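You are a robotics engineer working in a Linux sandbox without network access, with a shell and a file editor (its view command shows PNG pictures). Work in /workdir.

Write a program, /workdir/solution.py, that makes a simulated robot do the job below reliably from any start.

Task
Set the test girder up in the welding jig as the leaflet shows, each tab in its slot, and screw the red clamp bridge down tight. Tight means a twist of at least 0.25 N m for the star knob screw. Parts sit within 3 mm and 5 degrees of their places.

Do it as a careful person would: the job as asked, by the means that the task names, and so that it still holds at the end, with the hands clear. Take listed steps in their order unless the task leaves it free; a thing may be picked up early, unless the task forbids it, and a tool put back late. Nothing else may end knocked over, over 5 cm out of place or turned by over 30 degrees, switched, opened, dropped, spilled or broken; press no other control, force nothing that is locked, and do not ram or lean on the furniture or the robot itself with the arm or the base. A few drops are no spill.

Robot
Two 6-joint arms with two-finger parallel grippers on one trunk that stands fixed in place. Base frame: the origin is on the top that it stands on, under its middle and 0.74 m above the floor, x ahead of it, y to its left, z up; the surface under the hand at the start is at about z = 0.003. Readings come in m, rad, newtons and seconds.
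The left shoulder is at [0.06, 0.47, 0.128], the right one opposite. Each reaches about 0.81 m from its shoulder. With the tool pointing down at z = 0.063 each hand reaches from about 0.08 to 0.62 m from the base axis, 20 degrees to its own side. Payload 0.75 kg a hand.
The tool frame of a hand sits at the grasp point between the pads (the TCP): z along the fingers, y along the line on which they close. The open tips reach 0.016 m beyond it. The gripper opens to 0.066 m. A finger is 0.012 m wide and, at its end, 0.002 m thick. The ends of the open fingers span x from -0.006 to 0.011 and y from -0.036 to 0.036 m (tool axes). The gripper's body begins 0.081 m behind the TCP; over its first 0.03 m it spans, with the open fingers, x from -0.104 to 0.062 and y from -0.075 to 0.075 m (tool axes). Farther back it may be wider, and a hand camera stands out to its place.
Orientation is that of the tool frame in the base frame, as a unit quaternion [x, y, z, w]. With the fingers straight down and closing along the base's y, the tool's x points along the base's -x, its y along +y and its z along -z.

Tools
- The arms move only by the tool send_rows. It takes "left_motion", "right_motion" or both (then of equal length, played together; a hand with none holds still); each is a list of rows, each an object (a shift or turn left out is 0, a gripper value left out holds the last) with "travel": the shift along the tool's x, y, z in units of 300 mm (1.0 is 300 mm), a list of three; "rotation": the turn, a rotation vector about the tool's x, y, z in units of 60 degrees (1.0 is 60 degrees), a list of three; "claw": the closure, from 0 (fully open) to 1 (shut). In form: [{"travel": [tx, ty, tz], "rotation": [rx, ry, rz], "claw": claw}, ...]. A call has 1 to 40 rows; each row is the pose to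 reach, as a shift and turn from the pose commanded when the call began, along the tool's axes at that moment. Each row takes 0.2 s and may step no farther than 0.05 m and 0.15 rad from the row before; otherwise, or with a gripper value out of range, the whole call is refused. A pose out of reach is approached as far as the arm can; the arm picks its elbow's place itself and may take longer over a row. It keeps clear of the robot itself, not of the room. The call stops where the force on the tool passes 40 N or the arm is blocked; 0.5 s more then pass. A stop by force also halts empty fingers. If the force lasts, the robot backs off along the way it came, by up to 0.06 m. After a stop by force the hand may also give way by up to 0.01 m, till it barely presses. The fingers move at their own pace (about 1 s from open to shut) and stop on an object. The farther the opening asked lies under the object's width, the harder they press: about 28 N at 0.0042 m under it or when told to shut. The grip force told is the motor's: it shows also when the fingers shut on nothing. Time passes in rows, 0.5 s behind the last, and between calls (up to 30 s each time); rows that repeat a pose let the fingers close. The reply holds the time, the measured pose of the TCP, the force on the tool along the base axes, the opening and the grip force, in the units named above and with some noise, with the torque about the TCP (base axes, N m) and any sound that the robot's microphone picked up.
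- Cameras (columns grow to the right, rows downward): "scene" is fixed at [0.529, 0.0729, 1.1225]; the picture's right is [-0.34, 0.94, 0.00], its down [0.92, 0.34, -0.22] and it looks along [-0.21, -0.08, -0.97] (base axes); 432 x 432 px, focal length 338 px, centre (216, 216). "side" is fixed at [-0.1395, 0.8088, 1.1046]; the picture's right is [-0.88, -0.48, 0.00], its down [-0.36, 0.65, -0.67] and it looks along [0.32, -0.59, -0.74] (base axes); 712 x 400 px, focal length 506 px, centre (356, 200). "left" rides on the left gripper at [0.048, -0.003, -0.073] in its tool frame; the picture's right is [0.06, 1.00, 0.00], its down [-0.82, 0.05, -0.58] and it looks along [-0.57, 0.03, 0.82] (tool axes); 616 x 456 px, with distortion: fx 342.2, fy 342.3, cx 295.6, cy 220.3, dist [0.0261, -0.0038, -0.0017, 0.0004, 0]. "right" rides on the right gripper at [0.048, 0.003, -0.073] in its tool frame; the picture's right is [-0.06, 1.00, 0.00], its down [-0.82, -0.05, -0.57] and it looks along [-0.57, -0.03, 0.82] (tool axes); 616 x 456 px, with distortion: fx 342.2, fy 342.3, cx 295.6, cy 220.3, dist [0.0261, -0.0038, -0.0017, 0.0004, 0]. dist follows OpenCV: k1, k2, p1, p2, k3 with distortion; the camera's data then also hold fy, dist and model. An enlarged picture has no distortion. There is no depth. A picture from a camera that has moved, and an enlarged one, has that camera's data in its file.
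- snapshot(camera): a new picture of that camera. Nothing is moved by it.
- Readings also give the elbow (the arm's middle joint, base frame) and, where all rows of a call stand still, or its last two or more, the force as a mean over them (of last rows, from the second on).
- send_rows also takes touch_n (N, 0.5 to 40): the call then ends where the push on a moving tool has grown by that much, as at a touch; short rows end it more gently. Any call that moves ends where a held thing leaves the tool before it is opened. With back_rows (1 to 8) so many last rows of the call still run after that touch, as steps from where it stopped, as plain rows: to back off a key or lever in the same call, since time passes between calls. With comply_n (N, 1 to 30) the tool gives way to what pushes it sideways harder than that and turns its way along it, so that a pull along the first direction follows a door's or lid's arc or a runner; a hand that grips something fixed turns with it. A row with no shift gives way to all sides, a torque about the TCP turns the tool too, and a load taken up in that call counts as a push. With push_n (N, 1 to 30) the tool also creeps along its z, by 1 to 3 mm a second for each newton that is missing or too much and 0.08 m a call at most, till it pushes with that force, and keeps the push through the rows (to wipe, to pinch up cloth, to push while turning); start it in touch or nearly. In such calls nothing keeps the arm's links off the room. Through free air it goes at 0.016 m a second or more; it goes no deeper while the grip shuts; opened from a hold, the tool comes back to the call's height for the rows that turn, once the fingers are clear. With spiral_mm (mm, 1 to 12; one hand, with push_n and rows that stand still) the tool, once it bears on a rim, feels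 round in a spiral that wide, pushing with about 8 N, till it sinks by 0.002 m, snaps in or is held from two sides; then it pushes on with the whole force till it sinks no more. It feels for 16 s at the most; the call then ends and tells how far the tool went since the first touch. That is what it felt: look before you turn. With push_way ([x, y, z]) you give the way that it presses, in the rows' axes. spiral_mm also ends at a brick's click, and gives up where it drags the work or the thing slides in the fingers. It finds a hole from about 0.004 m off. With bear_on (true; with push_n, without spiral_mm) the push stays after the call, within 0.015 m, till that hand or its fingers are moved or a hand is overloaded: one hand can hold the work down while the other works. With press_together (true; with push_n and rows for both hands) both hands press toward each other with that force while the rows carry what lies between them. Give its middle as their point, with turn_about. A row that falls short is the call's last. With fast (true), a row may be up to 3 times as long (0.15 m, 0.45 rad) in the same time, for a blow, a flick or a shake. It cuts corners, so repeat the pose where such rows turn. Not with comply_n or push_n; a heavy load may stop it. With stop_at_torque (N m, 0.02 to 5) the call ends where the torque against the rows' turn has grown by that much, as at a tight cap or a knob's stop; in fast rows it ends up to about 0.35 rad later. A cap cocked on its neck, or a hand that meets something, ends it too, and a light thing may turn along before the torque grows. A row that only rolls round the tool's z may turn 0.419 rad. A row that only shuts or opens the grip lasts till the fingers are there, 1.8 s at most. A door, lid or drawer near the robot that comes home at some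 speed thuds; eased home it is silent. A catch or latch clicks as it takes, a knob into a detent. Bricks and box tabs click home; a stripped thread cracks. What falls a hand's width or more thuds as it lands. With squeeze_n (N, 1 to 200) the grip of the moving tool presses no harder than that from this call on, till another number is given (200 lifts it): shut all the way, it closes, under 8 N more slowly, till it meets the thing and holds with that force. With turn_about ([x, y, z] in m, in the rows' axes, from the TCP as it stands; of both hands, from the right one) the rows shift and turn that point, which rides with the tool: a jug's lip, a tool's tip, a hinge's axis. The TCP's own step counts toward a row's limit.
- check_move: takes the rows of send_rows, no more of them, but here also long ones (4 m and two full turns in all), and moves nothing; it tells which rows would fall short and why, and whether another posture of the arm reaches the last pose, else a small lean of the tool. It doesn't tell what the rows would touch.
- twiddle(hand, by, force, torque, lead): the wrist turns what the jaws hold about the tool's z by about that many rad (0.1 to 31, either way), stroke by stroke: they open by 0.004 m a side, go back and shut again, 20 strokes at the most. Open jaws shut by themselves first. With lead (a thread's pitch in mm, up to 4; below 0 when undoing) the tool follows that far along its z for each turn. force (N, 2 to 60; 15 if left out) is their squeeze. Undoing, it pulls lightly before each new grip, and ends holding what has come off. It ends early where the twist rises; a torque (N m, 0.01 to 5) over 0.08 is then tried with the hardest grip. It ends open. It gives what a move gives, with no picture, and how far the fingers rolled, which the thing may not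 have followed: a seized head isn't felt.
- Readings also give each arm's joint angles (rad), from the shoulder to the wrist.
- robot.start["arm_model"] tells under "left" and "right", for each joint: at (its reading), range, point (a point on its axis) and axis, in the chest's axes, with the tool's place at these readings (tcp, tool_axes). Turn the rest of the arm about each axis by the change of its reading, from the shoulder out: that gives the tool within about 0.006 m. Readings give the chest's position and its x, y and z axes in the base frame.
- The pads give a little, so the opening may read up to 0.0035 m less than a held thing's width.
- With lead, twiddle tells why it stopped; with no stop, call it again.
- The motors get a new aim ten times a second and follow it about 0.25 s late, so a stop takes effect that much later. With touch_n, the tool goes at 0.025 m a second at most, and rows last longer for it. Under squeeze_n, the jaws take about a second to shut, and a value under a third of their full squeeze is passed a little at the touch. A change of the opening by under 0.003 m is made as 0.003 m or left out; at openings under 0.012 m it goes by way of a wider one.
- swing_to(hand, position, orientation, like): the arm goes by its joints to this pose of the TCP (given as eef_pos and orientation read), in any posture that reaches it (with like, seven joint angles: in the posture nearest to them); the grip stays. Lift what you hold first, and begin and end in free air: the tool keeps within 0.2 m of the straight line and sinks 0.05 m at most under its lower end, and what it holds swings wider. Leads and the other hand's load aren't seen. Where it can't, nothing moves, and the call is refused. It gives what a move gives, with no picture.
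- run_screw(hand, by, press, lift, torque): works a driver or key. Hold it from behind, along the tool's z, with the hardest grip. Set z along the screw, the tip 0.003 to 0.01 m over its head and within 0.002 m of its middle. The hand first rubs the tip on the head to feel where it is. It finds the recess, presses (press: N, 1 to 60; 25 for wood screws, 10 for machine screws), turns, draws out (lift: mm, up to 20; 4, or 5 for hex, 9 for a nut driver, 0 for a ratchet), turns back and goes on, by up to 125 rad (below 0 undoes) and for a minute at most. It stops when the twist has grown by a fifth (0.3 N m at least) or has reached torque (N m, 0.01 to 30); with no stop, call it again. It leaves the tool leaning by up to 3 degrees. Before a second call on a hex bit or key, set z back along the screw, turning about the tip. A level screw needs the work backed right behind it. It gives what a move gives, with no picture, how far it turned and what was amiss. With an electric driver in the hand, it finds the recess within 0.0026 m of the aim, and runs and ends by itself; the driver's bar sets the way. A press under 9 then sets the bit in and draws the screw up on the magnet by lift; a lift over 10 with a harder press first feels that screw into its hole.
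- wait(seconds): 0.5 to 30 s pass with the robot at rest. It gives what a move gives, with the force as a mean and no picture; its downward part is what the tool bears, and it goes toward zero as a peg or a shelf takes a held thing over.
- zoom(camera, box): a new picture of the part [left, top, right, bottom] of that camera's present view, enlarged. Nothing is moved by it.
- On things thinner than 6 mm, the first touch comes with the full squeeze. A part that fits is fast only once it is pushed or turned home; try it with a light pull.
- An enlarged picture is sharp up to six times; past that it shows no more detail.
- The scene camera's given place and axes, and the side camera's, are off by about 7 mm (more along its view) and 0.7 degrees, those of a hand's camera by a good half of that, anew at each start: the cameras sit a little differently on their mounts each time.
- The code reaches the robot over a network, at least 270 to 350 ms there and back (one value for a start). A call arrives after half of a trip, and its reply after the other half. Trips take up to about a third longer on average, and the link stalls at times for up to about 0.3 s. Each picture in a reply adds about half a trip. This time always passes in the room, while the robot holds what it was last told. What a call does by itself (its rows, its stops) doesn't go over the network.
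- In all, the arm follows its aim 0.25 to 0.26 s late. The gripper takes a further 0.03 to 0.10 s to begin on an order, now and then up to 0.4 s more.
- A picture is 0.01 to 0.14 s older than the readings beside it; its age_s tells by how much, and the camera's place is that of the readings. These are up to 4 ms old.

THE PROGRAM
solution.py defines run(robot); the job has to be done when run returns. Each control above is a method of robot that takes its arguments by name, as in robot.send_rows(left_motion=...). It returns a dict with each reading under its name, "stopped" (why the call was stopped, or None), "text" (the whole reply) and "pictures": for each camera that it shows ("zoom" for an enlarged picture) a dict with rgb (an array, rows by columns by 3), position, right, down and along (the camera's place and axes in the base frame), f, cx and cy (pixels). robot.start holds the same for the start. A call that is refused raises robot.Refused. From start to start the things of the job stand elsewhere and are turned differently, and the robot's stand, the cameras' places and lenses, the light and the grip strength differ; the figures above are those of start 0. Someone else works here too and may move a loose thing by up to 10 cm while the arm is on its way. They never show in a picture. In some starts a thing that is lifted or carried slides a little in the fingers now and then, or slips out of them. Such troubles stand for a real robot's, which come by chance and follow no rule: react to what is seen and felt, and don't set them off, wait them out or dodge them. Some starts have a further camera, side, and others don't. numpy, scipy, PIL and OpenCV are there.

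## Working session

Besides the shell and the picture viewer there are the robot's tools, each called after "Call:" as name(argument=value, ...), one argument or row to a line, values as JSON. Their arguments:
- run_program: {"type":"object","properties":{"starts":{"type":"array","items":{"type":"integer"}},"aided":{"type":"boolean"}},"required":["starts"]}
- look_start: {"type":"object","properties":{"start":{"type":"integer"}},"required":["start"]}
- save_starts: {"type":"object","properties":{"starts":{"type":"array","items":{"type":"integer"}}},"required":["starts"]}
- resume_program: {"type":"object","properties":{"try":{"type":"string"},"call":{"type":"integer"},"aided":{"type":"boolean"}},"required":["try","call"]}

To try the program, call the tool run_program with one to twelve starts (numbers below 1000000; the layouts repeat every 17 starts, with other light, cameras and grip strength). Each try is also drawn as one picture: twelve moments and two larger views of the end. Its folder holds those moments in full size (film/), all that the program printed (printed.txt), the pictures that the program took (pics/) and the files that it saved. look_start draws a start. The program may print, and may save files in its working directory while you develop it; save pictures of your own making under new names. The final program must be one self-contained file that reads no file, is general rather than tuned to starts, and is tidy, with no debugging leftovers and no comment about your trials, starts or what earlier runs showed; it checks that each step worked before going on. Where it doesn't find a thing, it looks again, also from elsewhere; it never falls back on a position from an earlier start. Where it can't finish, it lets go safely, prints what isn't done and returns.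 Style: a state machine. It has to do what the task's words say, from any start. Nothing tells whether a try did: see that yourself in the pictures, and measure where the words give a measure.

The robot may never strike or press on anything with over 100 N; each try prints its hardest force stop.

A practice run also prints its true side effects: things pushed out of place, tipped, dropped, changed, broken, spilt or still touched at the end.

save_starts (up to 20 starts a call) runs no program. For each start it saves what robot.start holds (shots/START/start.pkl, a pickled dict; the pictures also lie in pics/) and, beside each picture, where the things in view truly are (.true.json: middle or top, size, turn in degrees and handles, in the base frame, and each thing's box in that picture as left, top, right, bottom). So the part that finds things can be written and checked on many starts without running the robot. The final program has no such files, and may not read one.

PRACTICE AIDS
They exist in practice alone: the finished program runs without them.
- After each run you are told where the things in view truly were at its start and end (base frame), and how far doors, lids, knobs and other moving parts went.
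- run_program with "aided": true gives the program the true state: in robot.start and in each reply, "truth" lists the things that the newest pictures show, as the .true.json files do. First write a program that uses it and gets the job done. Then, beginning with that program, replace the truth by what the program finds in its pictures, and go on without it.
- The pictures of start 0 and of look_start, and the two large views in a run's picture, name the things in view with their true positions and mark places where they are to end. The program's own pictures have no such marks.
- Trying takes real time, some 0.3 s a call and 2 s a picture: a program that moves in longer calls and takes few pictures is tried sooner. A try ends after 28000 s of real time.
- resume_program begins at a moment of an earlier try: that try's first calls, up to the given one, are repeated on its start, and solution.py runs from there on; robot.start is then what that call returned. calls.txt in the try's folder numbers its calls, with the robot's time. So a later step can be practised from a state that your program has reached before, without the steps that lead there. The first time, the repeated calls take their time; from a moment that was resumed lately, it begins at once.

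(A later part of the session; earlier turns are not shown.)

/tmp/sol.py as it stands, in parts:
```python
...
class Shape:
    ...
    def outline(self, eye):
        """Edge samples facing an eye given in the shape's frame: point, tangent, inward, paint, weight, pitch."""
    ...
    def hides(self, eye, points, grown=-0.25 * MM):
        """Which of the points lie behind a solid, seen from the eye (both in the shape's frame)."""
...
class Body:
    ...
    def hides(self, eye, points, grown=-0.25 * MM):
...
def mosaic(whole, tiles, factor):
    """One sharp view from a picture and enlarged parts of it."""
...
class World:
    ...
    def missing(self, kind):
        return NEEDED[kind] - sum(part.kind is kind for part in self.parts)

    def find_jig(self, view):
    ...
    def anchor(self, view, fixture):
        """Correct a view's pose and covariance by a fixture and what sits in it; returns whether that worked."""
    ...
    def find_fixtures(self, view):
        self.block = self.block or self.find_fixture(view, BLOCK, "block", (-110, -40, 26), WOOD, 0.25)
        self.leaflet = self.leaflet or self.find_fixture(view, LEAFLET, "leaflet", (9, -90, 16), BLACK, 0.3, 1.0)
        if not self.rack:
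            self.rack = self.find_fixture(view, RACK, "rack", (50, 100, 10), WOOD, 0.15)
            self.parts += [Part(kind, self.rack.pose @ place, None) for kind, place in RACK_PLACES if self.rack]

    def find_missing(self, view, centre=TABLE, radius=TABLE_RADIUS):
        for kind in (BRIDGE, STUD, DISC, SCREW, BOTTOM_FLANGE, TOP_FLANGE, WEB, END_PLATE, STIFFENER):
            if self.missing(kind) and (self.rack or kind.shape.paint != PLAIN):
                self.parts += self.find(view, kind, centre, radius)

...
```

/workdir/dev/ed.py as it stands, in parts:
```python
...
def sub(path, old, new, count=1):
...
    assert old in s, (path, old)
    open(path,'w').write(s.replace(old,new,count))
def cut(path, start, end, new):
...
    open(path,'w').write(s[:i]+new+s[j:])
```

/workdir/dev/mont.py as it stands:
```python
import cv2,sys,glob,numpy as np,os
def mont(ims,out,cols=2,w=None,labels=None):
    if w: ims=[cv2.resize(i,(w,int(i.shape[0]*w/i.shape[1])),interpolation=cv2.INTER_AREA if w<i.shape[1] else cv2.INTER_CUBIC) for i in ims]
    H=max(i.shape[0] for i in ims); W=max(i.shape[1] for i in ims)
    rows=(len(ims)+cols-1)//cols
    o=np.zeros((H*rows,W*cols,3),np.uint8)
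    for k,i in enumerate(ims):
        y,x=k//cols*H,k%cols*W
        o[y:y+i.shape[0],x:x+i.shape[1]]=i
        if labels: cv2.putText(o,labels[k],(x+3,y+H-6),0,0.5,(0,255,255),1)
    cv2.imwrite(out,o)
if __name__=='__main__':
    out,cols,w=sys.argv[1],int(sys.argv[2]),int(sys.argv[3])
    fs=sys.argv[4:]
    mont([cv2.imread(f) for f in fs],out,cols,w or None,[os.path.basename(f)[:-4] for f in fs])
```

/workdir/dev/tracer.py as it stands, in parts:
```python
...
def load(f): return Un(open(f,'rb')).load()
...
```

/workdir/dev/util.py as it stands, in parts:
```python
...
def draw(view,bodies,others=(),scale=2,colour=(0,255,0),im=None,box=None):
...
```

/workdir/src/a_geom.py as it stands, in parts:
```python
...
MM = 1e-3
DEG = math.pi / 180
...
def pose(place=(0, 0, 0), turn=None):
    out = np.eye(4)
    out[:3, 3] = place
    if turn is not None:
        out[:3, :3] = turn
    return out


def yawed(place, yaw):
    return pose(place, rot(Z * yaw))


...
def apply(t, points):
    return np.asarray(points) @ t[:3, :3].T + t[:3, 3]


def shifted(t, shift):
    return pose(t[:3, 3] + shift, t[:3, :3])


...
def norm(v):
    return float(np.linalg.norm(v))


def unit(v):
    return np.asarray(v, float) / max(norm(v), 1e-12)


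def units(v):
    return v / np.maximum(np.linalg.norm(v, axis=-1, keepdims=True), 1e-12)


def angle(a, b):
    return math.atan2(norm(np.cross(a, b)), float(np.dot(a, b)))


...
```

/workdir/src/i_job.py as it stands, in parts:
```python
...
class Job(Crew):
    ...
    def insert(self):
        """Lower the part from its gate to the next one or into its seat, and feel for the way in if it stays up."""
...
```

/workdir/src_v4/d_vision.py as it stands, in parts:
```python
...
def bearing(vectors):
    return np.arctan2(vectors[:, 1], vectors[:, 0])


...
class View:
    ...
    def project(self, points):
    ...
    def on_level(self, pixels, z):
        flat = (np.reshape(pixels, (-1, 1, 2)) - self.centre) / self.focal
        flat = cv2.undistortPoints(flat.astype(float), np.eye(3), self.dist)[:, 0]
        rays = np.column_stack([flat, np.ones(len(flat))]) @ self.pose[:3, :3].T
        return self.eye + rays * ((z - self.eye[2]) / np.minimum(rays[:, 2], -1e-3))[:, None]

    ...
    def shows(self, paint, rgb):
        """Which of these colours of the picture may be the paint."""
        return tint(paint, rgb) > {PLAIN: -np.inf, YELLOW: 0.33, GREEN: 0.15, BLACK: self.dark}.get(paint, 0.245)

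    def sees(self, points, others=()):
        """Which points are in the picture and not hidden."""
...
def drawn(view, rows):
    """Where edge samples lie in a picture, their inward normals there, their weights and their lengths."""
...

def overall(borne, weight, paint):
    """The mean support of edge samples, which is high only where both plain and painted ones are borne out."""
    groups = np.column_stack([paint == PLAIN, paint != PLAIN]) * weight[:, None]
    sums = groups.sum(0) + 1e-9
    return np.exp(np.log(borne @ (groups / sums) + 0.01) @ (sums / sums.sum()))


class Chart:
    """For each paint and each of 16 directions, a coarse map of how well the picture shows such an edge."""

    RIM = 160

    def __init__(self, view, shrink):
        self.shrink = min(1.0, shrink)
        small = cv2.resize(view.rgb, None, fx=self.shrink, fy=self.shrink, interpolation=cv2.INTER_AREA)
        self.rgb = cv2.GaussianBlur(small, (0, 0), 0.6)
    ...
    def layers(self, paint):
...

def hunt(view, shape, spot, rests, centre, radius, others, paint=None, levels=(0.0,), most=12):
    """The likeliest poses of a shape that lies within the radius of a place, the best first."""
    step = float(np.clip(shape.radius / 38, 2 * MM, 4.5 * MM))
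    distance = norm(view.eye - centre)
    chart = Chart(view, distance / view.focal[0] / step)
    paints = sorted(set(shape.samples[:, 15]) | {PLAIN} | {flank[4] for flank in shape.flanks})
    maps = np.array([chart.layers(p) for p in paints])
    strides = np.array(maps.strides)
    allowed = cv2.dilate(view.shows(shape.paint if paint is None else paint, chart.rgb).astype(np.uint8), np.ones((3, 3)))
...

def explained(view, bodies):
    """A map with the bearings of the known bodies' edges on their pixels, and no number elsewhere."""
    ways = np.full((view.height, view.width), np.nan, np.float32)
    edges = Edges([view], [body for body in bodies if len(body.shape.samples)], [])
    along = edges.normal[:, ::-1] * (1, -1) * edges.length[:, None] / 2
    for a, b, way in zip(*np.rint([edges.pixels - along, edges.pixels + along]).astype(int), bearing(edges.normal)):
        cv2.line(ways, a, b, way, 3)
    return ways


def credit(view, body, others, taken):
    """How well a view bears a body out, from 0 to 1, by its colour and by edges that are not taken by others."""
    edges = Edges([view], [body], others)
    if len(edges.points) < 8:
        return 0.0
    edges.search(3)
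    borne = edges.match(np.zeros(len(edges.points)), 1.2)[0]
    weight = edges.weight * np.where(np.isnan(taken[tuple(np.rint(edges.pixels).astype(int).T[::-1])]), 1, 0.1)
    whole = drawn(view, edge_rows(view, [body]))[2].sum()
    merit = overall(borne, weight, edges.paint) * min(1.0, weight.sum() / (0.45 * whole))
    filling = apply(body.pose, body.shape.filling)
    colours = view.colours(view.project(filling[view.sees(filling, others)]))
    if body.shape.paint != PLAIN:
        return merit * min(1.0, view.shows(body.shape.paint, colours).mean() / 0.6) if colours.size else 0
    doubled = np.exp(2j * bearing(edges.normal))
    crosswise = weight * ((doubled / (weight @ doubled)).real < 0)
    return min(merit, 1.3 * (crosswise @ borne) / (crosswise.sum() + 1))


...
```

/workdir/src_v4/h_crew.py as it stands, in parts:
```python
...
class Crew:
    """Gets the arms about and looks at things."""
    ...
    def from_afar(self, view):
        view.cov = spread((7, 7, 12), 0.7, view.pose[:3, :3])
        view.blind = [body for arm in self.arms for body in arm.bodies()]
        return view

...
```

```bash
cd /workdir; ls runs/022_start68/fit | grep find_screw | tr '\n' ' '; echo; ls runs/022_start69/fit | grep find_screw | tr '\n' ' '; echo; python - <<'E'
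import json,glob
for n in (0,1):
    seen=set()
    for f in glob.glob(f'/workdir/shots/{n}/pics/*.true.json'):
        for t in json.load(open(f))['things']:
            k=(t['name'],tuple(t['centre']))
            if k in seen: continue
            seen.add(k)
            if 'screw' in t['name'] or 'jig' in t['name'] or 'block' in t['name'] or 'holder' in t['name']: print(n,{a:b for a,b in t.items() if a!='box'})
E
cat dev/util.py
```

```text
0013_find_screw.pkl 0021_find_screw.pkl 0027_find_screw.pkl 0040_find_screw.pkl 0046_find_screw.pkl 0053_find_screw.pkl 
0013_find_screw.pkl 0021_find_screw.pkl 0027_find_screw.pkl 0040_find_screw.pkl 0047_find_screw.pkl 0054_find_screw.pkl 0056_find_screw.pkl 0058_find_screw.pkl 0060_find_screw.pkl 0062_find_screw.pkl 0064_find_screw.pkl 0066_find_screw.pkl 0068_find_screw.pkl 0070_find_screw.pkl 0072_find_screw.pkl 0074_find_screw.pkl 0076_find_screw.pkl 0078_find_screw.pkl 0080_find_screw.pkl 0082_find_screw.pkl 0084_find_screw.pkl 0086_find_screw.pkl 0088_find_screw.pkl 0090_find_screw.pkl 0092_find_screw.pkl 0094_find_screw.pkl 0096_find_screw.pkl 0099_find_screw.pkl 0101_find_screw.pkl 0103_find_screw.pkl 0105_find_screw.pkl 0107_find_screw.pkl 0109_find_screw.pkl 0111_find_screw.pkl 0113_find_screw.pkl 0115_find_screw.pkl 0117_find_screw.pkl 
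import sys,pickle,glob,json; sys.path[:0]=['/workdir/src','/workdir/dev']
from d_vision import *
from mont import mont
np.set_printoptions(precision=2,suppress=True,linewidth=170)
def draw(view,bodies,others=(),scale=2,colour=(0,255,0),im=None,box=None):
    if im is None: im=cv2.resize(np.clip(view.rgb[:,:,::-1],0,255).astype(np.uint8),None,fx=scale,fy=scale,interpolation=cv2.INTER_CUBIC)
    e=Edges([view],bodies,others)
    if len(e.points):
        e.search(3); b,_=e.match(np.zeros(len(e.points)),1.2)
        for p,q in zip(e.pixels,b):
            c=tuple(int(round(x*16)) for x in (p+0.5)*scale-0.5)
            cv2.circle(im,c,14,colour if q>0.35 else (255,0,255),-1,cv2.LINE_AA,4)
    return im
def rectify(view,T,xs,ys,res=8):
    gx,gy=np.meshgrid(np.arange(xs[0],xs[1],1/res),np.arange(ys[0],ys[1],1/res))
    px=view.project(apply(T,np.stack([gx,gy,0*gx],-1)*MM)).astype(np.float32)
    return cv2.remap(view.rgb,px[...,0],px[...,1],cv2.INTER_CUBIC)
def snaps(run):
    return [(tag,h,r0,r['pictures'][h if tag=='snap' else 'zoom']) for tag,h,r0,r in pickle.load(open(f'/workdir/runs/{run}/log.pkl','rb')) if tag in('snap','zoom')]
from scipy.spatial import cKDTree
def bundle(build,P,free,views,rounds=4,cov=None,reach=(5,4,3,3,3,3,3,3),quiet=False,others=()):
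    """build(P)->list of bodies; refines P[free] and the views' poses."""
    cov=spread(5,2) if cov is None else cov
    for it in range(rounds):
        B=build(P); Bs=[build({**P,k:P[k]+0.01}) for k in free]
        H=np.eye(len(free))/4.0; g=np.zeros(len(free)); keep=[]
        for v in views:
            e=Edges([v],B+getattr(v,"parts",[]),others)
            if len(e.points)<10: continue
            e.search(reach[it]); borne,target=e.match(np.zeros(len(e.points)),reach[it]/2.5)
            A=np.zeros((len(e.points),len(free)))
            for j,B2 in enumerate(Bs):
                pts=np.vstack([apply(b.pose,b.shape.outline(apply(inv(b.pose),v.eye))[:,:3]) for b in B2])
                d,i=cKDTree(pts).query(e.points); A[:,j]=np.where(d<1e-4,((pts[i]-e.points)*e.pull).sum(1)/0.01,0)
            piv=e.points.mean(0); S=e.slopes(piv); w=e.weight*borne/0.5
            Hc=np.linalg.inv(repivot(cov,v.eye,piv) )+S.T@(S*w[:,None]); Hci=np.linalg.inv(Hc); Hx=S.T@(A*w[:,None]); gc=S.T@(w*target)
            H+=A.T@(A*w[:,None])-Hx.T@Hci@Hx; g+=A.T@(w*target)-Hx.T@Hci@gc
            keep.append((v,piv,Hci,Hx,gc,(e.weight@borne)/e.weight.sum()))
        dp=np.linalg.solve(H,g) if free else g
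        for k,d in zip(free,dp): P[k]+=d
        for v,piv,Hci,Hx,gc,_ in keep:
            v.pose=inv(nudged(np.eye(4),Hci@(gc-Hx@dp),piv))@v.pose
    sd=np.sqrt(np.diag(np.linalg.inv(H))) if free else []
    if not quiet: print(' '.join('%s=%.2f(%.2f)'%(k,P[k],s) for k,s in zip(free,sd))); print('support',np.array([k[-1] for k in keep]))
    return P
def grid(im,xs,ys,res,step=10):
    im=np.clip(im[:,:,::-1],0,255).astype(np.uint8).copy()
    for x in range(int(np.ceil(xs[0]/step))*step,int(xs[1]),step):
        u=int((x-xs[0])*res); cv2.line(im,(u,0),(u,8),(0,0,255),1)
        if x%(2*step)==0: cv2.putText(im,str(x),(u-10,20),0,0.35,(0,0,255),1)
        for y in range(int(np.ceil(ys[0]/step))*step,int(ys[1]),step): cv2.circle(im,(u,int((y-ys[0])*res)),1,(0,0,255),-1)
    for y in range(int(np.ceil(ys[0]/step))*step,int(ys[1]),step):
        if y%(2*step)==0: cv2.putText(im,str(y),(0,int((y-ys[0])*res)+4),0,0.35,(0,0,255),1)
    return im
def filepic(f):
    p=json.load(open(f[:-4]+'.json')); p['rgb']=cv2.imread(f)[:,:,::-1]; return p
def fingers0(view,T,w):
    out=[]
    for sg in(1,-1):
        s=Shape(); s.solid([(x,sg*(w*500+y),16) for x in(-7,7) for y in(-1,3)]+[(x,sg*(w*500+y),-30) for x in(-14,14) for y in(0,32)]+[(x,sg*(w*500+y),-75) for x in(-22,22) for y in(0,40)])
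        out.append(Body(s.done(),view.pose@inv(view.given)@T))
    return out
def grav(c,q):
    T,p,a=c.frames(q); out=np.zeros(6)
    for m,pt,n in((0.8,(p[1]+p[2])/2,2),(0.7,(p[2]+p[3])/2,3),(0.9,p[4]+T[:3,2]*0.09,6)):
        out[:n]+=(np.cross(pt-p[:n],-Z*9.8*m)*a[:n]).sum(1)
    return out
_d=pickle.load(open('/workdir/shots/3/start.pkl','rb'))
C3={h:Chain(_d['arm_model'][h],np.array(_d['chest position'])) for h in HANDS}
def view3(h,r,p):
    """start 3 picture with the offline calibration"""
    x=pickle.load(open('/workdir/dev/kin3.pkl','rb')); v=View(p); c=C3[h]; T=read_pose(r,h); q=c.inverse(T); M=inv(T)@v.given
    o=x[4+26*(h=='right'):][:26]
    T=nudged(c.forward(q+o[:6]*DEG+o[12:18]*grav(c,q)*DEG),np.r_[o[18:21]*MM,o[21:23]*DEG,0],c.shoulder)
    v.tool=T; v.mount=nudged(M,np.r_[o[6:9]*MM,o[9:12]*DEG]); v.pose=T@v.mount; v.w=r[h+'_gripper_width']
    v.blind=[]
    for b in fingers0(v,np.eye(4),v.w): v.blind.append(Body(b.shape,T))
    return v
```

```bash
cd /workdir; python - <<'E'
import json,glob
for n in range(17):
    seen=set()
    for f in glob.glob(f'/workdir/shots/{n}/pics/*.true.json'):
        for t in json.load(open(f))['things']:
            k=(t['name'],tuple(t['centre']))
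            if k in seen: continue
            seen.add(k)
            if 'screw' in t['name'] : print(n,t['centre'],t.get('tilt'),t.get('size'),t.get('turn'))
E
```

```text
(no output)
```

```bash
cd /workdir; ls shots shots/0 shots/0/pics | head -50; head -c 1500 shots/0/pics/*scene*.true.json; echo; head -c 1200 shots/1/pics/*scene*.true.json; cat dev/parts.py; cat dev/plan_test.py
```

```text
shots:
0
1
10
11
12
13
14
15
16
2
3
4
5
6
7
8
9

shots/0:
pics
start.pkl

shots/0/pics:
000_left.json
000_left.png
000_left.true.json
000_right.json
000_right.png
000_right.true.json
000_scene.json
000_scene.png
000_scene.true.json
000_side.json
000_side.png
000_side.true.json
{"time_s": 0.0, "things": [{"name": "dark bottom flange", "centre": [0.226, 0.335, 0.023], "size": [0.206, 0.056, 0.006], "yaw": -90.0, "tilt": 0, "foot_top_z": [0.02, 0.026], "box": [310, 226, 353, 253]}, {"name": "bright top flange", "centre": [0.316, 0.335, 0.023], "size": [0.206, 0.056, 0.006], "yaw": -90.0, "tilt": 0, "foot_top_z": [0.02, 0.026], "box": [286, 242, 346, 280]}, {"name": "long web plate", "centre": [0.385, 0.335, 0.04], "size": [0.185, 0.005, 0.071], "yaw": -90.0, "tilt": 0, "foot_top_z": [0.005, 0.076], "box": [278, 269, 340, 292]}, {"name": "narrow stiffener", "centre": [0.452, 0.447, 0.037], "size": [0.005, 0.024, 0.065], "yaw": -90.0, "tilt": 0, "foot_top_z": [0.005, 0.069], "box": [332, 310, 341, 319]}, {"name": "narrow stiffener", "centre": [0.452, 0.402, 0.037], "size": [0.005, 0.024, 0.065], "yaw": -90.0, "tilt": 0, "foot_top_z": [0.005, 0.069], "box": [318, 305, 327, 314]}, {"name": "narrow stiffener", "centre": [0.452, 0.357, 0.037], "size": [0.005, 0.024, 0.065], "yaw": -90.0, "tilt": 0, "foot_top_z": [0.005, 0.069], "box": [304, 300, 312, 308]}, {"name": "narrow stiffener",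 "centre": [0.452, 0.312, 0.037], "size": [0.005, 0.024, 0.065], "yaw": -90.0, "tilt": 0, "foot_top_z": [0.005, 0.069], "box": [291, 295, 298, 303]}, {"name": "girder end plate", "centre": [0.452, 0.267, 0.037], "size": [0.006, 0.056, 0.066], "yaw": -90.0, "tilt": 0, "foot_top_z": [0.005, 0.07], "box": [275, 284, 285, 303]}, {"name": "girder end plate", "centre": [0.452, 0.222
{"time_s": 0.0, "things": [{"name": "dark bottom flange", "centre": [0.226, 0.485, 0.023], "size": [0.206, 0.056, 0.006], "yaw": -90.0, "tilt": 0, "foot_top_z": [0.02, 0.026], "box": [100, 152, 149, 194]}, {"name": "bright top flange", "centre": [0.316, 0.485, 0.023], "size": [0.206, 0.056, 0.006], "yaw": -90.0, "tilt": 0, "foot_top_z": [0.02, 0.026], "box": [117, 139, 165, 177]}, {"name": "long web plate", "centre": [0.385, 0.485, 0.04], "size": [0.185, 0.005, 0.071], "yaw": -90.0, "tilt": 0, "foot_top_z": [0.005, 0.076], "box": [135, 130, 171, 160]}, {"name": "narrow stiffener", "centre": [0.452, 0.597, 0.037], "size": [0.005, 0.024, 0.065], "yaw": -90.0, "tilt": 0, "foot_top_z": [0.005, 0.069]}, {"name": "narrow stiffener", "centre": [0.452, 0.552, 0.037], "size": [0.005, 0.024, 0.065], "yaw": -90.0, "tilt": 0, "foot_top_z": [0.005, 0.069], "box": [147, 115, 154, 127]}, {"name": "narrow stiffener", "centre": [0.452, 0.507, 0.037], "size": [0.005, 0.024, 0.065], "yaw": -90.0, "tilt": 0, "foot_top_z": [0.005, 0.069], "box": [156, 122, 163, 133]}, {"name": "narrow stiffener", "centre": [0.452, 0.462, 0.037], "size": [0.005, 0.024, 0.065], "yaw": -90.0, "tilt": 0, "foot_top_z": [0.0from scene import *
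def load(n):
    T,L=tiles(n); v=mosaic(T[0],T[1:],3); w=World([np.array([.06,.47,.128]),np.array([.06,-.47,.128])])
    v.pose,F=pickle.load(open(f'dev/fx{n}.pkl','rb'))
    w.jig,w.block,w.rack,w.leaflet=[Body(s,f) if f is not None else None for s,f in zip((JIG,BLOCK,RACK,LEAFLET),F)]
    v.blind=[Body(s,pose([.06,y,.128],rot(Z*np.sign(y)*62*DEG)@rot(Y*a))@pose([0,0,0])) for y in(-.47,.47) for s,a in((UPPER_ARM,-.1),)]+[Body(boxes(((0,420),(-70,70),(0,400))),pose([.06,y,.128],rot(Z*np.sign(y)*62*DEG))) for y in (-.47,.47)]
    w.parts=[Part(k,w.rack.pose@T,None) for k,T in RACK_PLACES]
    return v,w
if __name__=='__main__':
  for n in map(int,sys.argv[1:]):
    v,w=load(n); print(n)
    for k in (BRIDGE,STUD,DISC,SCREW):
        t=time.time(); F=w.find(v,k,most=NEEDED[k]+2)
        print('  ',k.name[:9],round(time.time()-t),' '.join('%.2f(%d,%d,%d t%d)'%(p.merit,*(p.spot*1000),np.degrees(angle(p.pose[:3,2],Z))) for p in F))
        w.parts+=F[:NEEDED[k]]
    cv2.imwrite(f'dev/im{n}.png',draw(v,w.parts[9:],scale=1))
    pickle.dump([(p.name,p.pose) for p in w.parts],open(f'dev/pt{n}.pkl','wb'))
import sys,pickle,time; sys.path[:0]=['/workdir/src','/workdir/dev']
from g_plan import *
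np.set_printoptions(precision=2,suppress=True,linewidth=170)
class R: start=pickle.load(open('/workdir/shots/3/start.pkl','rb'))
KINDS={k.name:k for k in NEEDED}
def setup(n):
    arms=[Arm(R,h) for h in HANDS]; w=World([a.foot for a in arms])
    _,F=pickle.load(open(f'/workdir/dev/fx{n}.pkl','rb'))
    w.jig,w.block,w.rack,w.leaflet=[Body(s,f,nm) for s,f,nm in zip((JIG,BLOCK,RACK,LEAFLET),F,('jig','block','rack','leaflet'))]
    w.parts=[Part(KINDS[k],T,None) for k,T in pickle.load(open(f'/workdir/dev/pt{n}.pkl','rb'))]
    w.parts=[p for p in w.parts if p.spot[0]>-0.03]
    return arms,w
def lean(s): return np.degrees(angle(s.tool[:3,2],-Z))
if __name__=='__main__':
  for n in map(int,sys.argv[1:]):
    arms,w=setup(n); P=Planner(w,arms); out=[]; T0=time.time()
    for it in range(40):
        seats=w.open_seats()
        if not seats: break
        if not [p for p in w.parts if p.kind is seats[0].kind and not p.seat]:
            p=Part(seats[0].kind,seats[0].pose,None); p.seat=seats[0]; w.parts.append(p); continue
        t=time.time(); m=P.next_move(seats)
        if not m:
            p=[p for p in w.parts if p.kind is seats[0].kind and not p.seat][0]
            out.append('NOPLAN:%s@%s(%ds)'%(p.name[:6],(p.spot*1000).round(),time.time()-t)); p.pose=seats[0].pose; p.seat=seats[0]; continue
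        final=m.seat in seats
        out.append('%s%s:%s%.1f[%d,%d|%d,%d]%s'%(m.part.name.split()[-1][:4],'' if final else '>'+(m.seat.on.name if m.seat.on else 'table'),m.pick.arm.hand[0].upper(),m.cost,lean(m.pick),lean(m.place),(m.pick.opening-m.pick.grip.width)*500,(m.place.opening-m.pick.grip.width)*500,'(%ds)'%(time.time()-t) if time.time()-t>4 else ''))
        m.part.pose=m.seat.pose; m.part.seat=m.seat if final else None
    print(n,'L%d'%(n%17),round(time.time()-T0),' '.join(out),flush=True)
```

```bash
cd /workdir; python - <<'E'
import json,glob
names=set()
for n in range(17):
    seen=set(); out=[]
    for f in glob.glob(f'/workdir/shots/{n}/pics/*.true.json'):
        for t in json.load(open(f))['things']:
            names.add(t['name'])
            k=(t['name'],tuple(t['centre']))
            if k in seen: continue
            seen.add(k)
            if 'knob' in t['name'] or 'screw' in t['name']: out.append((t['centre'],t.get('tilt'),t.get('foot_top_z')))
    print(n,out)
print(names)
E
```

```text
0 []
1 []
2 []
3 []
4 []
5 []
6 []
7 []
8 []
9 []
10 []
11 []
12 []
13 []
14 []
15 []
16 []
{'long web plate', 'red clamp bridge', 'narrow stiffener', 'bright top flange', 'girder end plate', 'brass earth stud', 'dark bottom flange', 'yellow stop disc'}
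```

```bash
cd /workdir; ls runs/022_start68/fit | awk -F_ '{print $1}' | uniq | tr '\n' ' ' | cut -c1-600; echo; python dev/show.py 022_start68 3 520 21:raw:full 27:raw:full 40:raw:full 46:raw:full 53:raw:full 246:raw:full; cp /tmp/s.png /tmp/s1.png;  python dev/show.py 022_start69 3 520 21:raw:full 27:raw:full 40:raw:full 47:raw:full 58:raw:full 168:raw:full
```

```text
0013 0021 0023 0025 0027 0029 0031 0040 0042 0044 0046 0048 0050 0053 0055 0058 0065 0068 0069 0072 0073 0076 0077 0083 0084 0088 0089 0092 0095 0102 0104 0105 0107 0108 0113 0114 0118 0119 0122 0125 0132 0135 0136 0140 0141 0144 0145 0151 0152 0156 0157 0160 0163 0171 0175 0176 0179 0180 0182 0183 0189 0190 0194 0195 0198 0201 0209 0212 0213 0216 0217 0222 0223 0227 0228 0231 0233 0244 0246 0248 0250 0252 0254 0256 0258 0259 0260 0261 0262 0263 0264 0265 0266 
```

View /tmp/s1.png

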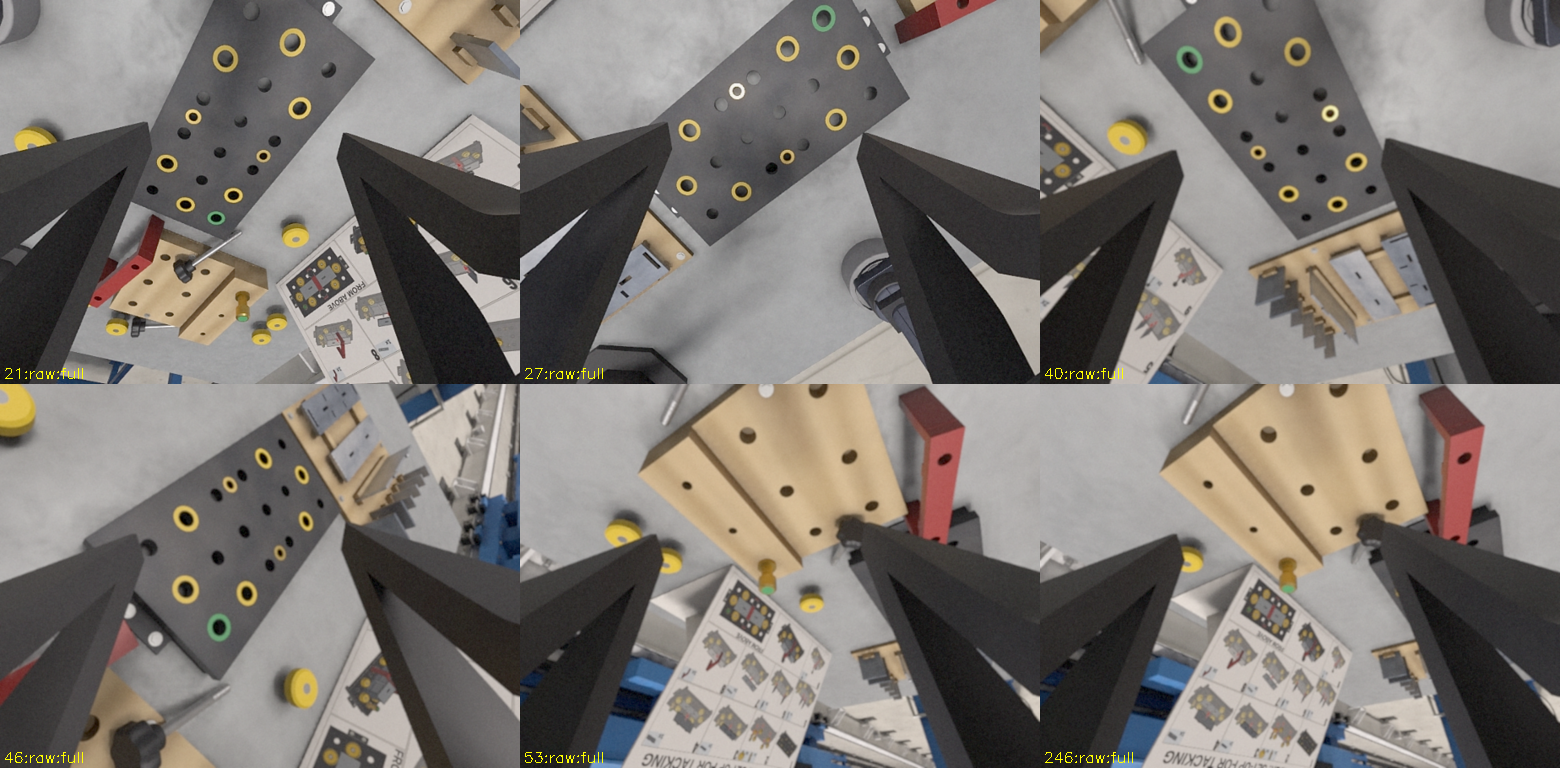

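View /tmp/s.png

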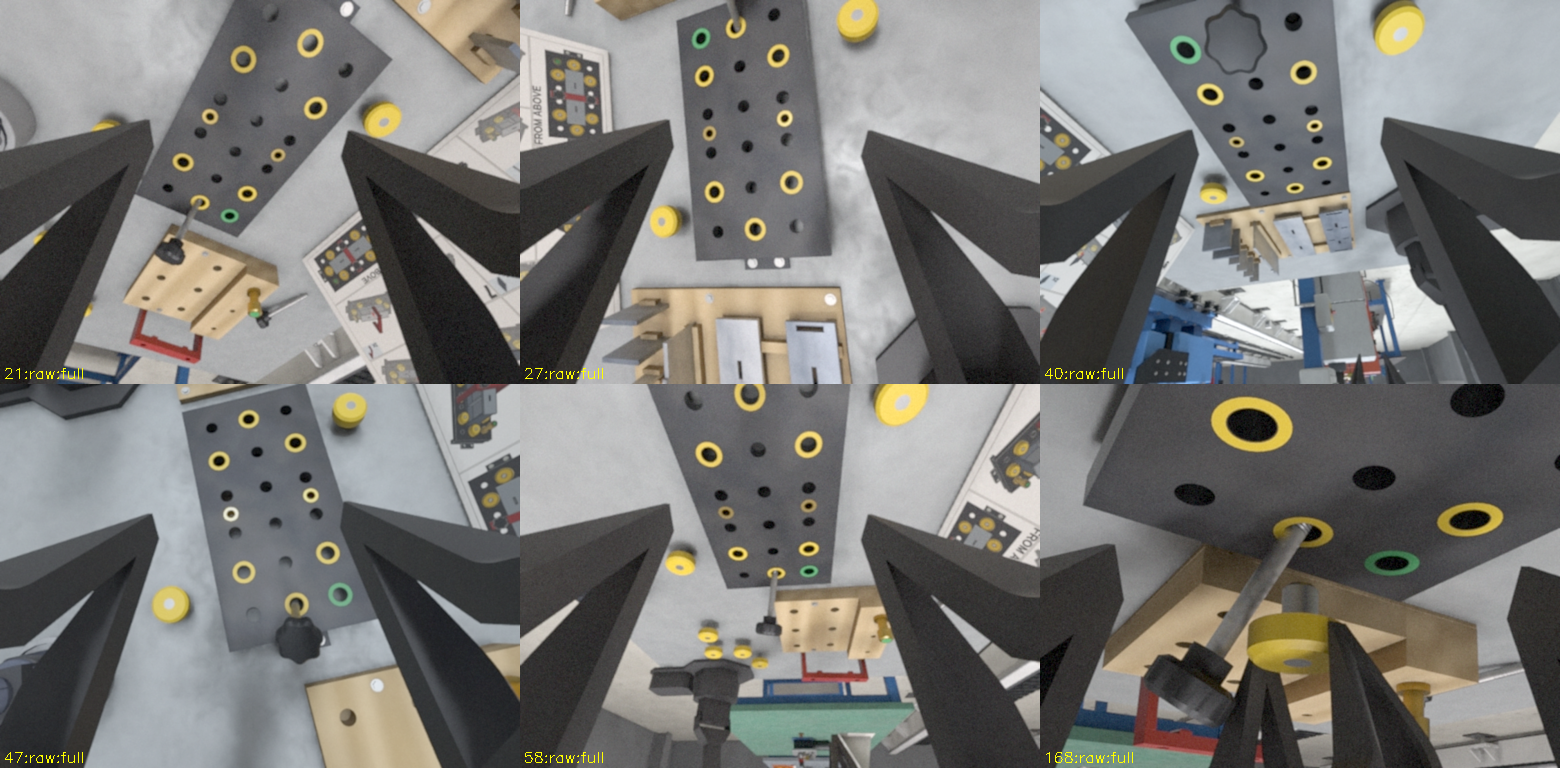

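```bash
cd /workdir; cp -r src src_v5; cat dev/ed.py; sed -n 1,30p src/a_geom.py; sed -n 60,110p src/a_geom.py; ls runs | grep -E "^0(08|10|18)"; cat dev/build.py
```

```text
import os
def sub(path, old, new, count=1):
    path=os.path.join('/workdir',path); s=open(path).read()
    assert old in s, (path, old)
    open(path,'w').write(s.replace(old,new,count))
def cut(path, start, end, new):
    path=os.path.join('/workdir',path); s=open(path).read(); i=s.index(start); j=s.index(end,i) if end else len(s)
    open(path,'w').write(s[:i]+new+s[j:])
"""Sets the test girder up in the welding jig, in the leaflet's order, and screws the clamp bridge down.

Things are found and measured by fitting edge models to pictures. The jig serves as the reference from which each
arm learns where its camera and fingers truly are. The state machine is the class Job, at the end of this file.
"""
import contextlib
import itertools
import math

import cv2
import numpy as np
from scipy.sparse.csgraph import dijkstra
from scipy.spatial import ConvexHull
from scipy.spatial.transform import Rotation

MM = 1e-3
DEG = math.pi / 180
X, Y, Z = np.eye(3)
HANDS = ("left", "right")


class Trouble(Exception):
    """A step did not work; the message says what was noticed."""


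# ---------------------------------------------------------------- poses

def rot(vector):
    return cv2.Rodrigues(np.array(vector, float))[0]

def nudged(t, step, pivot=None):
    """The pose turned by step[3:] about the pivot (its origin by default) and shifted by step[:3]."""
    pivot = t[:3, 3] if pivot is None else pivot
    turn = rot(step[3:])
    return pose(pivot + step[:3] + turn @ (t[:3, 3] - pivot), turn @ t[:3, :3])


def gap(a, b):
    """The step that nudges pose a to pose b."""
    return np.r_[b[:3, 3] - a[:3, 3], rotvec(b[:3, :3] @ a[:3, :3].T)]


def blend(a, b, share):
    return nudged(a, gap(a, b) * share)


def norm(v):
    return float(np.linalg.norm(v))


def unit(v):
    return np.asarray(v, float) / max(norm(v), 1e-12)


def units(v):
    return v / np.maximum(np.linalg.norm(v, axis=-1, keepdims=True), 1e-12)


def angle(a, b):
    return math.atan2(norm(np.cross(a, b)), float(np.dot(a, b)))


def turn_between(a, b):
    axis = np.cross(a, b)
    if norm(axis) < 1e-9 and np.dot(a, b) < 0:
        axis = np.cross(a, X if abs(unit(a)[0]) < 0.9 else Y)
    return rot(unit(axis) * angle(a, b))


def axes_from(y, z):
    z = unit(z)
    x = unit(np.cross(y, z))
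    return np.column_stack([x, np.cross(z, x), z])


def wrap(a):
    return (a + math.pi) % (2 * math.pi) - math.pi


# ---------------------------------------------------------------- arm kinematics

008_start17
008_start18
008_start19
008_start20
010_start21
010_start22
010_start23
010_start24
010_start25
010_start26
010_start27
010_start28
010_start29
010_start30
010_start31
010_start32
018_start58
import glob,re,sys
out=[]
for f in sorted(glob.glob('/workdir/src/[a-i]_*.py')):
    lines=[l for l in open(f).read().split('\n') if not l.rstrip().endswith('# dev')]
    out.append('\n'.join(lines).strip('\n'))
text='\n\n\n'.join(out)+'\n'
path=sys.argv[1] if len(sys.argv)>1 else '/workdir/solution.py'
open(path,'w').write(text); compile(text,path,'exec')
print(path,text.count('\n'),'lines; long:',sum(len(l)>124 for l in text.split('\n')))
```

```bash
cd /workdir; cat > dev/far.py <<'E'
"""far.py [starts]: the survey from the scene mosaic, against the truth"""
import os,sys; os.environ['OMP_NUM_THREADS']=os.environ['OPENBLAS_NUM_THREADS']='1'
sys.path[:0]=[os.environ.get('SRC','/workdir/src')]
import h_crew; from h_crew import *
import pickle,glob,json,time
cv2.setNumThreads(1)
sys.path.append('/workdir/dev'); from util import draw
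np.set_printoptions(precision=2,suppress=True,linewidth=170)
class R: start=pickle.load(open('/workdir/shots/3/start.pkl','rb'))
def tiles(n):
    L=pickle.load(open(glob.glob(f'/workdir/runs/0[01][08]_start{n}/log.pkl')[0],'rb'))
    return [e[3]['pictures']['scene' if e[0]=='snap' else 'zoom'] for e in L if e[0] in('snap','zoom')]
def truth(n):
    d={}
    for f in glob.glob(f'/workdir/shots/{n%17}/pics/*.true.json'):
        for t in json.load(open(f))['things']: d[(t['name'],tuple(t['centre']))]=t
    return list(d.values())
for n in map(int,sys.argv[1:]):
    T=tiles(n); c=Crew(R)
    for a in c.arms: a.q=a.rest
    v=c.from_afar(mosaic(T[0],T[1:],3)); w=c.world; t=time.process_time()
    w.find_jig(v); w.anchor(v,w.jig); w.find_fixtures(v); t1=time.process_time()-t; w.find_missing(v); out=[]
    for k,word in((BRIDGE,'bridge'),(STUD,'stud'),(DISC,'disc'),(SCREW,None)):
        s=[]
        for p in w.parts:
            if p.kind is not k: continue
            tilt=np.degrees(angle(p.pose[:3,2],Z))
            if word:
                tr=min([u for u in truth(n) if word in u['name']],key=lambda u:norm(p.middle-u['centre'])); e=norm((p.middle-tr['centre'])[:2])*1000
                s.append('%d'%(p.merit*100)+('!%dmm'%e if e>20 else '')+('!t%d/%d'%(tilt,tr['tilt']) if abs(tilt-tr['tilt'])>20 else ''))
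            else: s.append('%d(%d,%d,%d t%d)'%(p.merit*100,*(p.spot*1000),tilt))
        out.append(' '.join(s+['-']*w.missing(k)))
    print('L%d'%(n%17),''.join('BRL'[i] if b else '-' for i,b in enumerate((w.block,w.rack,w.leaflet))),'%d+%ds'%(t1,time.process_time()-t-t1),' | '.join(out),flush=True)
    cv2.imwrite(f'/workdir/dev/im{n}.png',draw(v,w.parts[9:],scale=1))
    pickle.dump((v.pose,[b and b.pose for b in (w.jig,w.block,w.rack,w.leaflet)]),open(f'/workdir/dev/fx{n}.pkl','wb'))
    pickle.dump([(p.name,p.pose) for p in w.parts],open(f'/workdir/dev/pt{n}.pkl','wb'))
E
(SRC=/workdir/src_v5 python dev/far.py 17 18 19 20 21 22 23 24 > /tmp/f1.txt 2>&1 &  SRC=/workdir/src_v5 python dev/far.py 25 26 27 28 29 30 31 32 > /tmp/f2.txt 2>&1; wait); cat /tmp/f1.txt /tmp/f2.txt | tee dev/far_base.txt
```

```text
Traceback (most recent call last):
  File "/workdir/dev/far.py", line 29, in <module>
    tr=min([u for u in truth(n) if word in u['name']],key=lambda u:norm(p.middle-u['centre'])); e=norm((p.middle-tr['centre'])[:2])*1000
ValueError: min() iterable argument is empty
Traceback (most recent call last):
  File "/workdir/dev/far.py", line 29, in <module>
    tr=min([u for u in truth(n) if word in u['name']],key=lambda u:norm(p.middle-u['centre'])); e=norm((p.middle-tr['centre'])[:2])*1000
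ValueError: min() iterable argument is empty
```

```bash
cd /workdir; sed -i "s/if word in u\['name'\]\],key/if word in u['name']] or [dict(centre=np.zeros(3),tilt=0)],key/" dev/far.py; python - <<'E'
import json,glob,collections
for n in range(17):
    d={}
    for f in glob.glob(f'/workdir/shots/{n}/pics/*.true.json'):
        for t in json.load(open(f))['things']: d[(t['name'],tuple(t['centre']))]=t
    print(n,[ (k[:9],v) for k,v in collections.Counter(t['name'] for t in d.values()).items() if k[:3] in('yel','bra','red')])
E
(SRC=/workdir/src_v5 python dev/far.py 17 18 19 20 21 22 23 24 > /tmp/f1.txt 2>&1 &  SRC=/workdir/src_v5 python dev/far.py 25 26 27 28 29 30 31 32 > /tmp/f2.txt 2>&1; wait); cat /tmp/f1.txt /tmp/f2.txt | tee dev/far_base.txt
```

```text
0 [('yellow st', 6), ('brass ear', 1)]
1 [('yellow st', 6), ('brass ear', 1)]
2 [('yellow st', 6), ('brass ear', 1)]
3 [('yellow st', 6), ('brass ear', 1)]
4 [('yellow st', 6), ('brass ear', 1)]
5 [('yellow st', 6), ('brass ear', 1)]
6 [('yellow st', 6), ('brass ear', 1)]
7 [('yellow st', 6), ('brass ear', 1)]
8 [('yellow st', 6), ('brass ear', 1)]
9 [('yellow st', 5), ('brass ear', 1), ('red clamp', 1)]
10 [('yellow st', 6), ('brass ear', 1)]
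11 [('yellow st', 6), ('brass ear', 1)]
12 [('yellow st', 6), ('brass ear', 1)]
13 [('yellow st', 6), ('brass ear', 1)]
14 [('yellow st', 6), ('brass ear', 1)]
15 [('yellow st', 6), ('brass ear', 1)]
16 [('yellow st', 6), ('brass ear', 1)]
L0 BRL 6+13s 93!366mm | 72 | 94 92 90 90 89 85 | 63(344,-486,19 t82) -
L1 BRL 8+14s 82!478mm | 70!22mm | 92!23mm 91!21mm 87!21mm 84!21mm 84!22mm 81!21mm | 63(545,-182,24 t80) -
L2 BRL 8+13s 74!342mm | 68 | 80 79 79 79 77 76 | 61(477,-481,19 t82) 55(537,-352,19 t82)
L3 BRL 7+13s 83!348mm!t89/0 | 70!24mm | 89!25mm 89!24mm 88!24mm 86!20mm 86!23mm 85!21mm | 65(382,-481,19 t84) 61(186,-325,23 t80)
L4 BRL 8+13s 86!214mm | 67 | 84 83 76 69 56 - | 58(376,-264,23 t80) -
L5 BRL 6+9s 89!218mm | 72 | 85 83 83 81 76 74 | 72(432,-99,20 t82) 67(415,-421,19 t82)
L6 BRL 8+11s 98!320mm | 50 | 97 84 81 81 78 75!t174/0 | 89(442,-346,121 t1) 63(505,-268,19 t82)
L7 BRL 6+11s 91!342mm | 71 | 88 87 84 84 81 78 | 68(235,-322,20 t82) 67(180,-230,20 t82)
L8 BRL 5+9s 97!344mm | 74!22mm | 95!23mm 91!21mm 89!22mm 87!21mm 86!20mm 74!20mm | 76(359,-357,19 t84) 69(522,-208,20 t82)
L9 BRL 6+10s 90 | 72 | 89 85 84 84!91mm 84 78 | 75(378,-179,23 t80) 69(523,-361,19 t82)
L10 BRL 9+13s 95!462mm | 69 | 89 87 85 85 71 - | 74(439,-321,20 t82) 73(488,-137,19 t84)
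L11 BRL 6+13s 83!221mm | 72 | 92!20mm 92!20mm 91!20mm 88 88 72 | 66(428,70,21 t81) 65(395,-447,20 t82)
L12 BRL 6+10s 91!294mm | 75!30mm | 91!31mm 91!33mm 90!27mm 89!29mm 89!27mm 89!28mm | 72(407,-394,19 t83) 58(333,-109,21 t81)
L13 BRL 7+12s 90!651mm | 68!20mm | 87!22mm 86!21mm 84 80 79 78 | 68(188,-302,20 t82) 58(222,-157,23 t80)
L14 BRL 8+14s 82!230mm | 69!20mm | 89!20mm 88!21mm 87!20mm 82!21mm 82!21mm 77!21mm | 75(130,-251,19 t82) 67(359,-450,21 t81)
L15 BRL 7+12s 87!286mm | 71 | 90 85 82 79 75 - | 74(311,-29,19 t83) 65(489,-239,20 t81)
```

```bash
cd /workdir; python - <<'E'
import sys; sys.path.insert(0,'dev')
from ed import *
sub('src/a_geom.py','import contextlib\nimport itertools','import contextlib\nimport functools\nimport itertools')
cut('src/d_vision.py','def overall(','class Chart','''def overall(borne, weight, paint):
    """For each row of `borne`, the mean support of some edge samples; both plain and painted ones have to be borne out."""
    groups = np.stack([paint == PLAIN, paint != PLAIN], -1) * weight[..., None].astype(np.float32)
    sums = groups.sum(-2, keepdims=True) + 1e-9
    return np.exp((np.log(borne @ (groups / sums) + 0.01) * sums).sum(-1) / sums.sum(-1))


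''')
cut('src/d_vision.py','def hunt(','def explained','''@functools.cache
def sketch(shape, way):
    """Some of the edge samples that a shape shows toward a direction."""
    eye = shape.middle + unit(way) * max(0.5, 6 * shape.radius)
    rows = shape.outline(eye)
    rows = rows[~shape.hides(eye, rows[:, :3])]
    return rows[np.linspace(0, len(rows) - 1, 80).astype(int)]


def sketches(view, shape, poses):
    """The sketches of a shape at many poses, as rows in the base frame."""
    turns, places = poses[:, :3, :3], poses[:, None, :3, 3]
    ways = np.rint(units(((view.eye - places) @ turns)[:, 0] - shape.middle) * 12)
    rows = np.array([sketch(shape, tuple(way)) for way in ways.tolist()])
    points, tangents, inward = (rows[..., i:i + 3] @ turns.transpose(0, 2, 1) for i in (0, 3, 6))
    return np.concatenate([points + places, tangents, inward, rows[..., 9:]], -1)


def hunt(view, shape, spot, rests, centre, radius, others, paint=None, levels=(0.0,), most=12):
    """The likeliest poses of a shape that lies within the radius of a place, the best first."""
    step = float(np.clip(shape.radius / 38, 2 * MM, 4.5 * MM))
    distance = norm(view.eye - centre)
    chart = Chart(view, distance / view.focal[0] / step)
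    paints = sorted(set(shape.samples[:, 15]) | {PLAIN} | {flank[4] for flank in shape.flanks})
    maps = np.array([chart.layers(p) for p in paints])
    strides = np.array(maps.strides)
    allowed = cv2.dilate(view.shows(shape.paint if paint is None else paint, chart.rgb).astype(np.uint8), np.ones((3, 3)))
    pixels = (np.argwhere(allowed)[:, ::-1] + 0.5) / chart.shrink - 0.5
    found = []
    for (rest, period), level in itertools.product(rests if len(pixels) else (), levels):
        places = view.on_level(pixels, level + apply(rest, spot)[2])
        places = places[(np.linalg.norm((places - centre)[:, :2], axis=1) < radius) & (np.abs(places[:, 0] - 0.33) < 0.45)]
        places = places[view.sees(places, others)]
        hull = apply(rest, shape.hull)
        stride = min(20 * DEG, 3.5 * step / np.linalg.norm(hull[:, :2], axis=1).max())
        turned = np.array([yawed(Z * level, yaw) @ rest for yaw in np.arange(0, max(period, 1e-3), stride)])
        side = distance * min(1 / 9, 3 * step / np.ptp(hull[:, 2]))
        patches = np.unique(np.floor(places[:, :2] / side), axis=0, return_inverse=True)[1].ravel()
        for patch in range(patches.max() + 1 if len(places) else 0):
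            group = places[patches == patch]
            middle = group.mean(0)
            poses = pose(middle * (1, 1, 0)) @ turned
            rows = sketches(view, shape, poses).reshape(-1, 12)
            where, normal, weight, _ = drawn(view, rows)
            reach = np.rint((where - view.project(middle)) * chart.shrink).clip(1 - chart.RIM, chart.RIM - 1)
            way = np.rint(bearing(normal) * 8 / math.pi) % 16
            offsets = np.column_stack([np.searchsorted(paints, rows[:, 9]), way, reach[:, ::-1]]) @ strides
            cells = (chart.cells(view.project(group)) + chart.RIM) @ strides[:1:-1]
            borne = maps.ravel()[cells[:, None] + offsets.astype(int).reshape(len(poses), 1, -1)]
            score = overall(borne, weight.reshape(len(poses), -1), rows[:, 9].reshape(len(poses), -1)) / 255
            for _ in range(2):
                leader = score.max(0).argmax()
                for k in np.argsort(-score.max(1))[:8]:
                    found.append((score[k].max(), shifted(poses[k], group[score[k].argmax()] - middle)))
                score[:, np.linalg.norm(group - group[leader], axis=1) < 25 * MM] = 0
    kept = []
    for score, guess in sorted(found, key=lambda entry: -entry[0]):
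        if len(kept) == most or score < 0.05:
            break
        place = apply(guess, spot)
        near = [k for k in kept if norm((apply(k, spot) - place)[:2]) < max(20 * MM, shape.radius / 5)]
        if len(near) < 3 and all(np.abs(k[:3, :3] - guess[:3, :3]).max() > 0.3 for k in near):
            kept.append(guess)
    return kept


''')
sub('src/d_vision.py','merit = overall(borne, weight, edges.paint) *','merit = overall(borne[None], weight, edges.paint)[0] *')
E
(python dev/far.py 17 18 19 20 21 22 23 24 > /tmp/f1.txt 2>&1 &  python dev/far.py 25 26 27 28 29 30 31 32 > /tmp/f2.txt 2>&1; wait); cat /tmp/f1.txt /tmp/f2.txt | sed -E 's/![0-9]+mm//g'; python dev/ft.py SCREW 022_start68:21,46
```

```text
L0 BRL 3+10s 93 | 72 | 94 92 90 90 89 85 | 64(344,-486,19 t82) -
Traceback (most recent call last):
  File "/workdir/dev/far.py", line 22, in <module>
    w.find_jig(v); w.anchor(v,w.jig); w.find_fixtures(v); t1=time.process_time()-t; w.find_missing(v); out=[]
                                      ~~~~~~~~~~~~~~~^^^
  File "/workdir/src/f_world.py", line 176, in find_fixtures
    self.leaflet = self.leaflet or self.find_fixture(view, LEAFLET, "leaflet", (9, -90, 16), BLACK, 0.3, 1.0)
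                                   ~~~~~~~~~~~~~~~~~^^^^^^^^^^^^^^^^^^^^^^^^^^^^^^^^^^^^^^^^^^^^^^^^^^^^^^^^^
  File "/workdir/src/f_world.py", line 189, in find_fixture
    for guess in hunt(view, shape, spot, rests, TABLE, TABLE_RADIUS, others, paint, most=6):
                 ~~~~^^^^^^^^^^^^^^^^^^^^^^^^^^^^^^^^^^^^^^^^^^^^^^^^^^^^^^^^^^^^^^^^^^^^^^
  File "/workdir/src/d_vision.py", line 378, in hunt
    rows = sketches(view, shape, poses).reshape(-1, 12)
           ~~~~~~~~^^^^^^^^^^^^^^^^^^^^
  File "/workdir/src/d_vision.py", line 349, in sketches
    rows = np.array([sketch(shape, tuple(way)) for way in ways.tolist()])
                     ~~~~~~^^^^^^^^^^^^^^^^^^^
  File "/workdir/src/d_vision.py", line 342, in sketch
    return rows[np.linspace(0, len(rows) - 1, 80).astype(int)]
           ~~~~^^^^^^^^^^^^^^^^^^^^^^^^^^^^^^^^^^^^^^^^^^^^^^^
IndexError: index 0 is out of bounds for axis 0 with size 0
Traceback (most recent call last):
  File "/workdir/dev/far.py", line 22, in <module>
    w.find_jig(v); w.anchor(v,w.jig); w.find_fixtures(v); t1=time.process_time()-t; w.find_missing(v); out=[]
                                      ~~~~~~~~~~~~~~~^^^
  File "/workdir/src/f_world.py", line 176, in find_fixtures
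    self.leaflet = self.leaflet or self.find_fixture(view, LEAFLET, "leaflet", (9, -90, 16), BLACK, 0.3, 1.0)
                                   ~~~~~~~~~~~~~~~~~^^^^^^^^^^^^^^^^^^^^^^^^^^^^^^^^^^^^^^^^^^^^^^^^^^^^^^^^^
  File "/workdir/src/f_world.py", line 189, in find_fixture
    for guess in hunt(view, shape, spot, rests, TABLE, TABLE_RADIUS, others, paint, most=6):
                 ~~~~^^^^^^^^^^^^^^^^^^^^^^^^^^^^^^^^^^^^^^^^^^^^^^^^^^^^^^^^^^^^^^^^^^^^^^
  File "/workdir/src/d_vision.py", line 378, in hunt
    rows = sketches(view, shape, poses).reshape(-1, 12)
           ~~~~~~~~^^^^^^^^^^^^^^^^^^^^
  File "/workdir/src/d_vision.py", line 349, in sketches
    rows = np.array([sketch(shape, tuple(way)) for way in ways.tolist()])
                     ~~~~~~^^^^^^^^^^^^^^^^^^^
  File "/workdir/src/d_vision.py", line 342, in sketch
    return rows[np.linspace(0, len(rows) - 1, 80).astype(int)]
           ~~~~^^^^^^^^^^^^^^^^^^^^^^^^^^^^^^^^^^^^^^^^^^^^^^^
IndexError: index 0 is out of bounds for axis 0 with size 0
start68 21 4.2s 0.60[ 331. -238.   43.] t74
start68 46 3.6s 0.51[ 330. -235.   45.] t68
```

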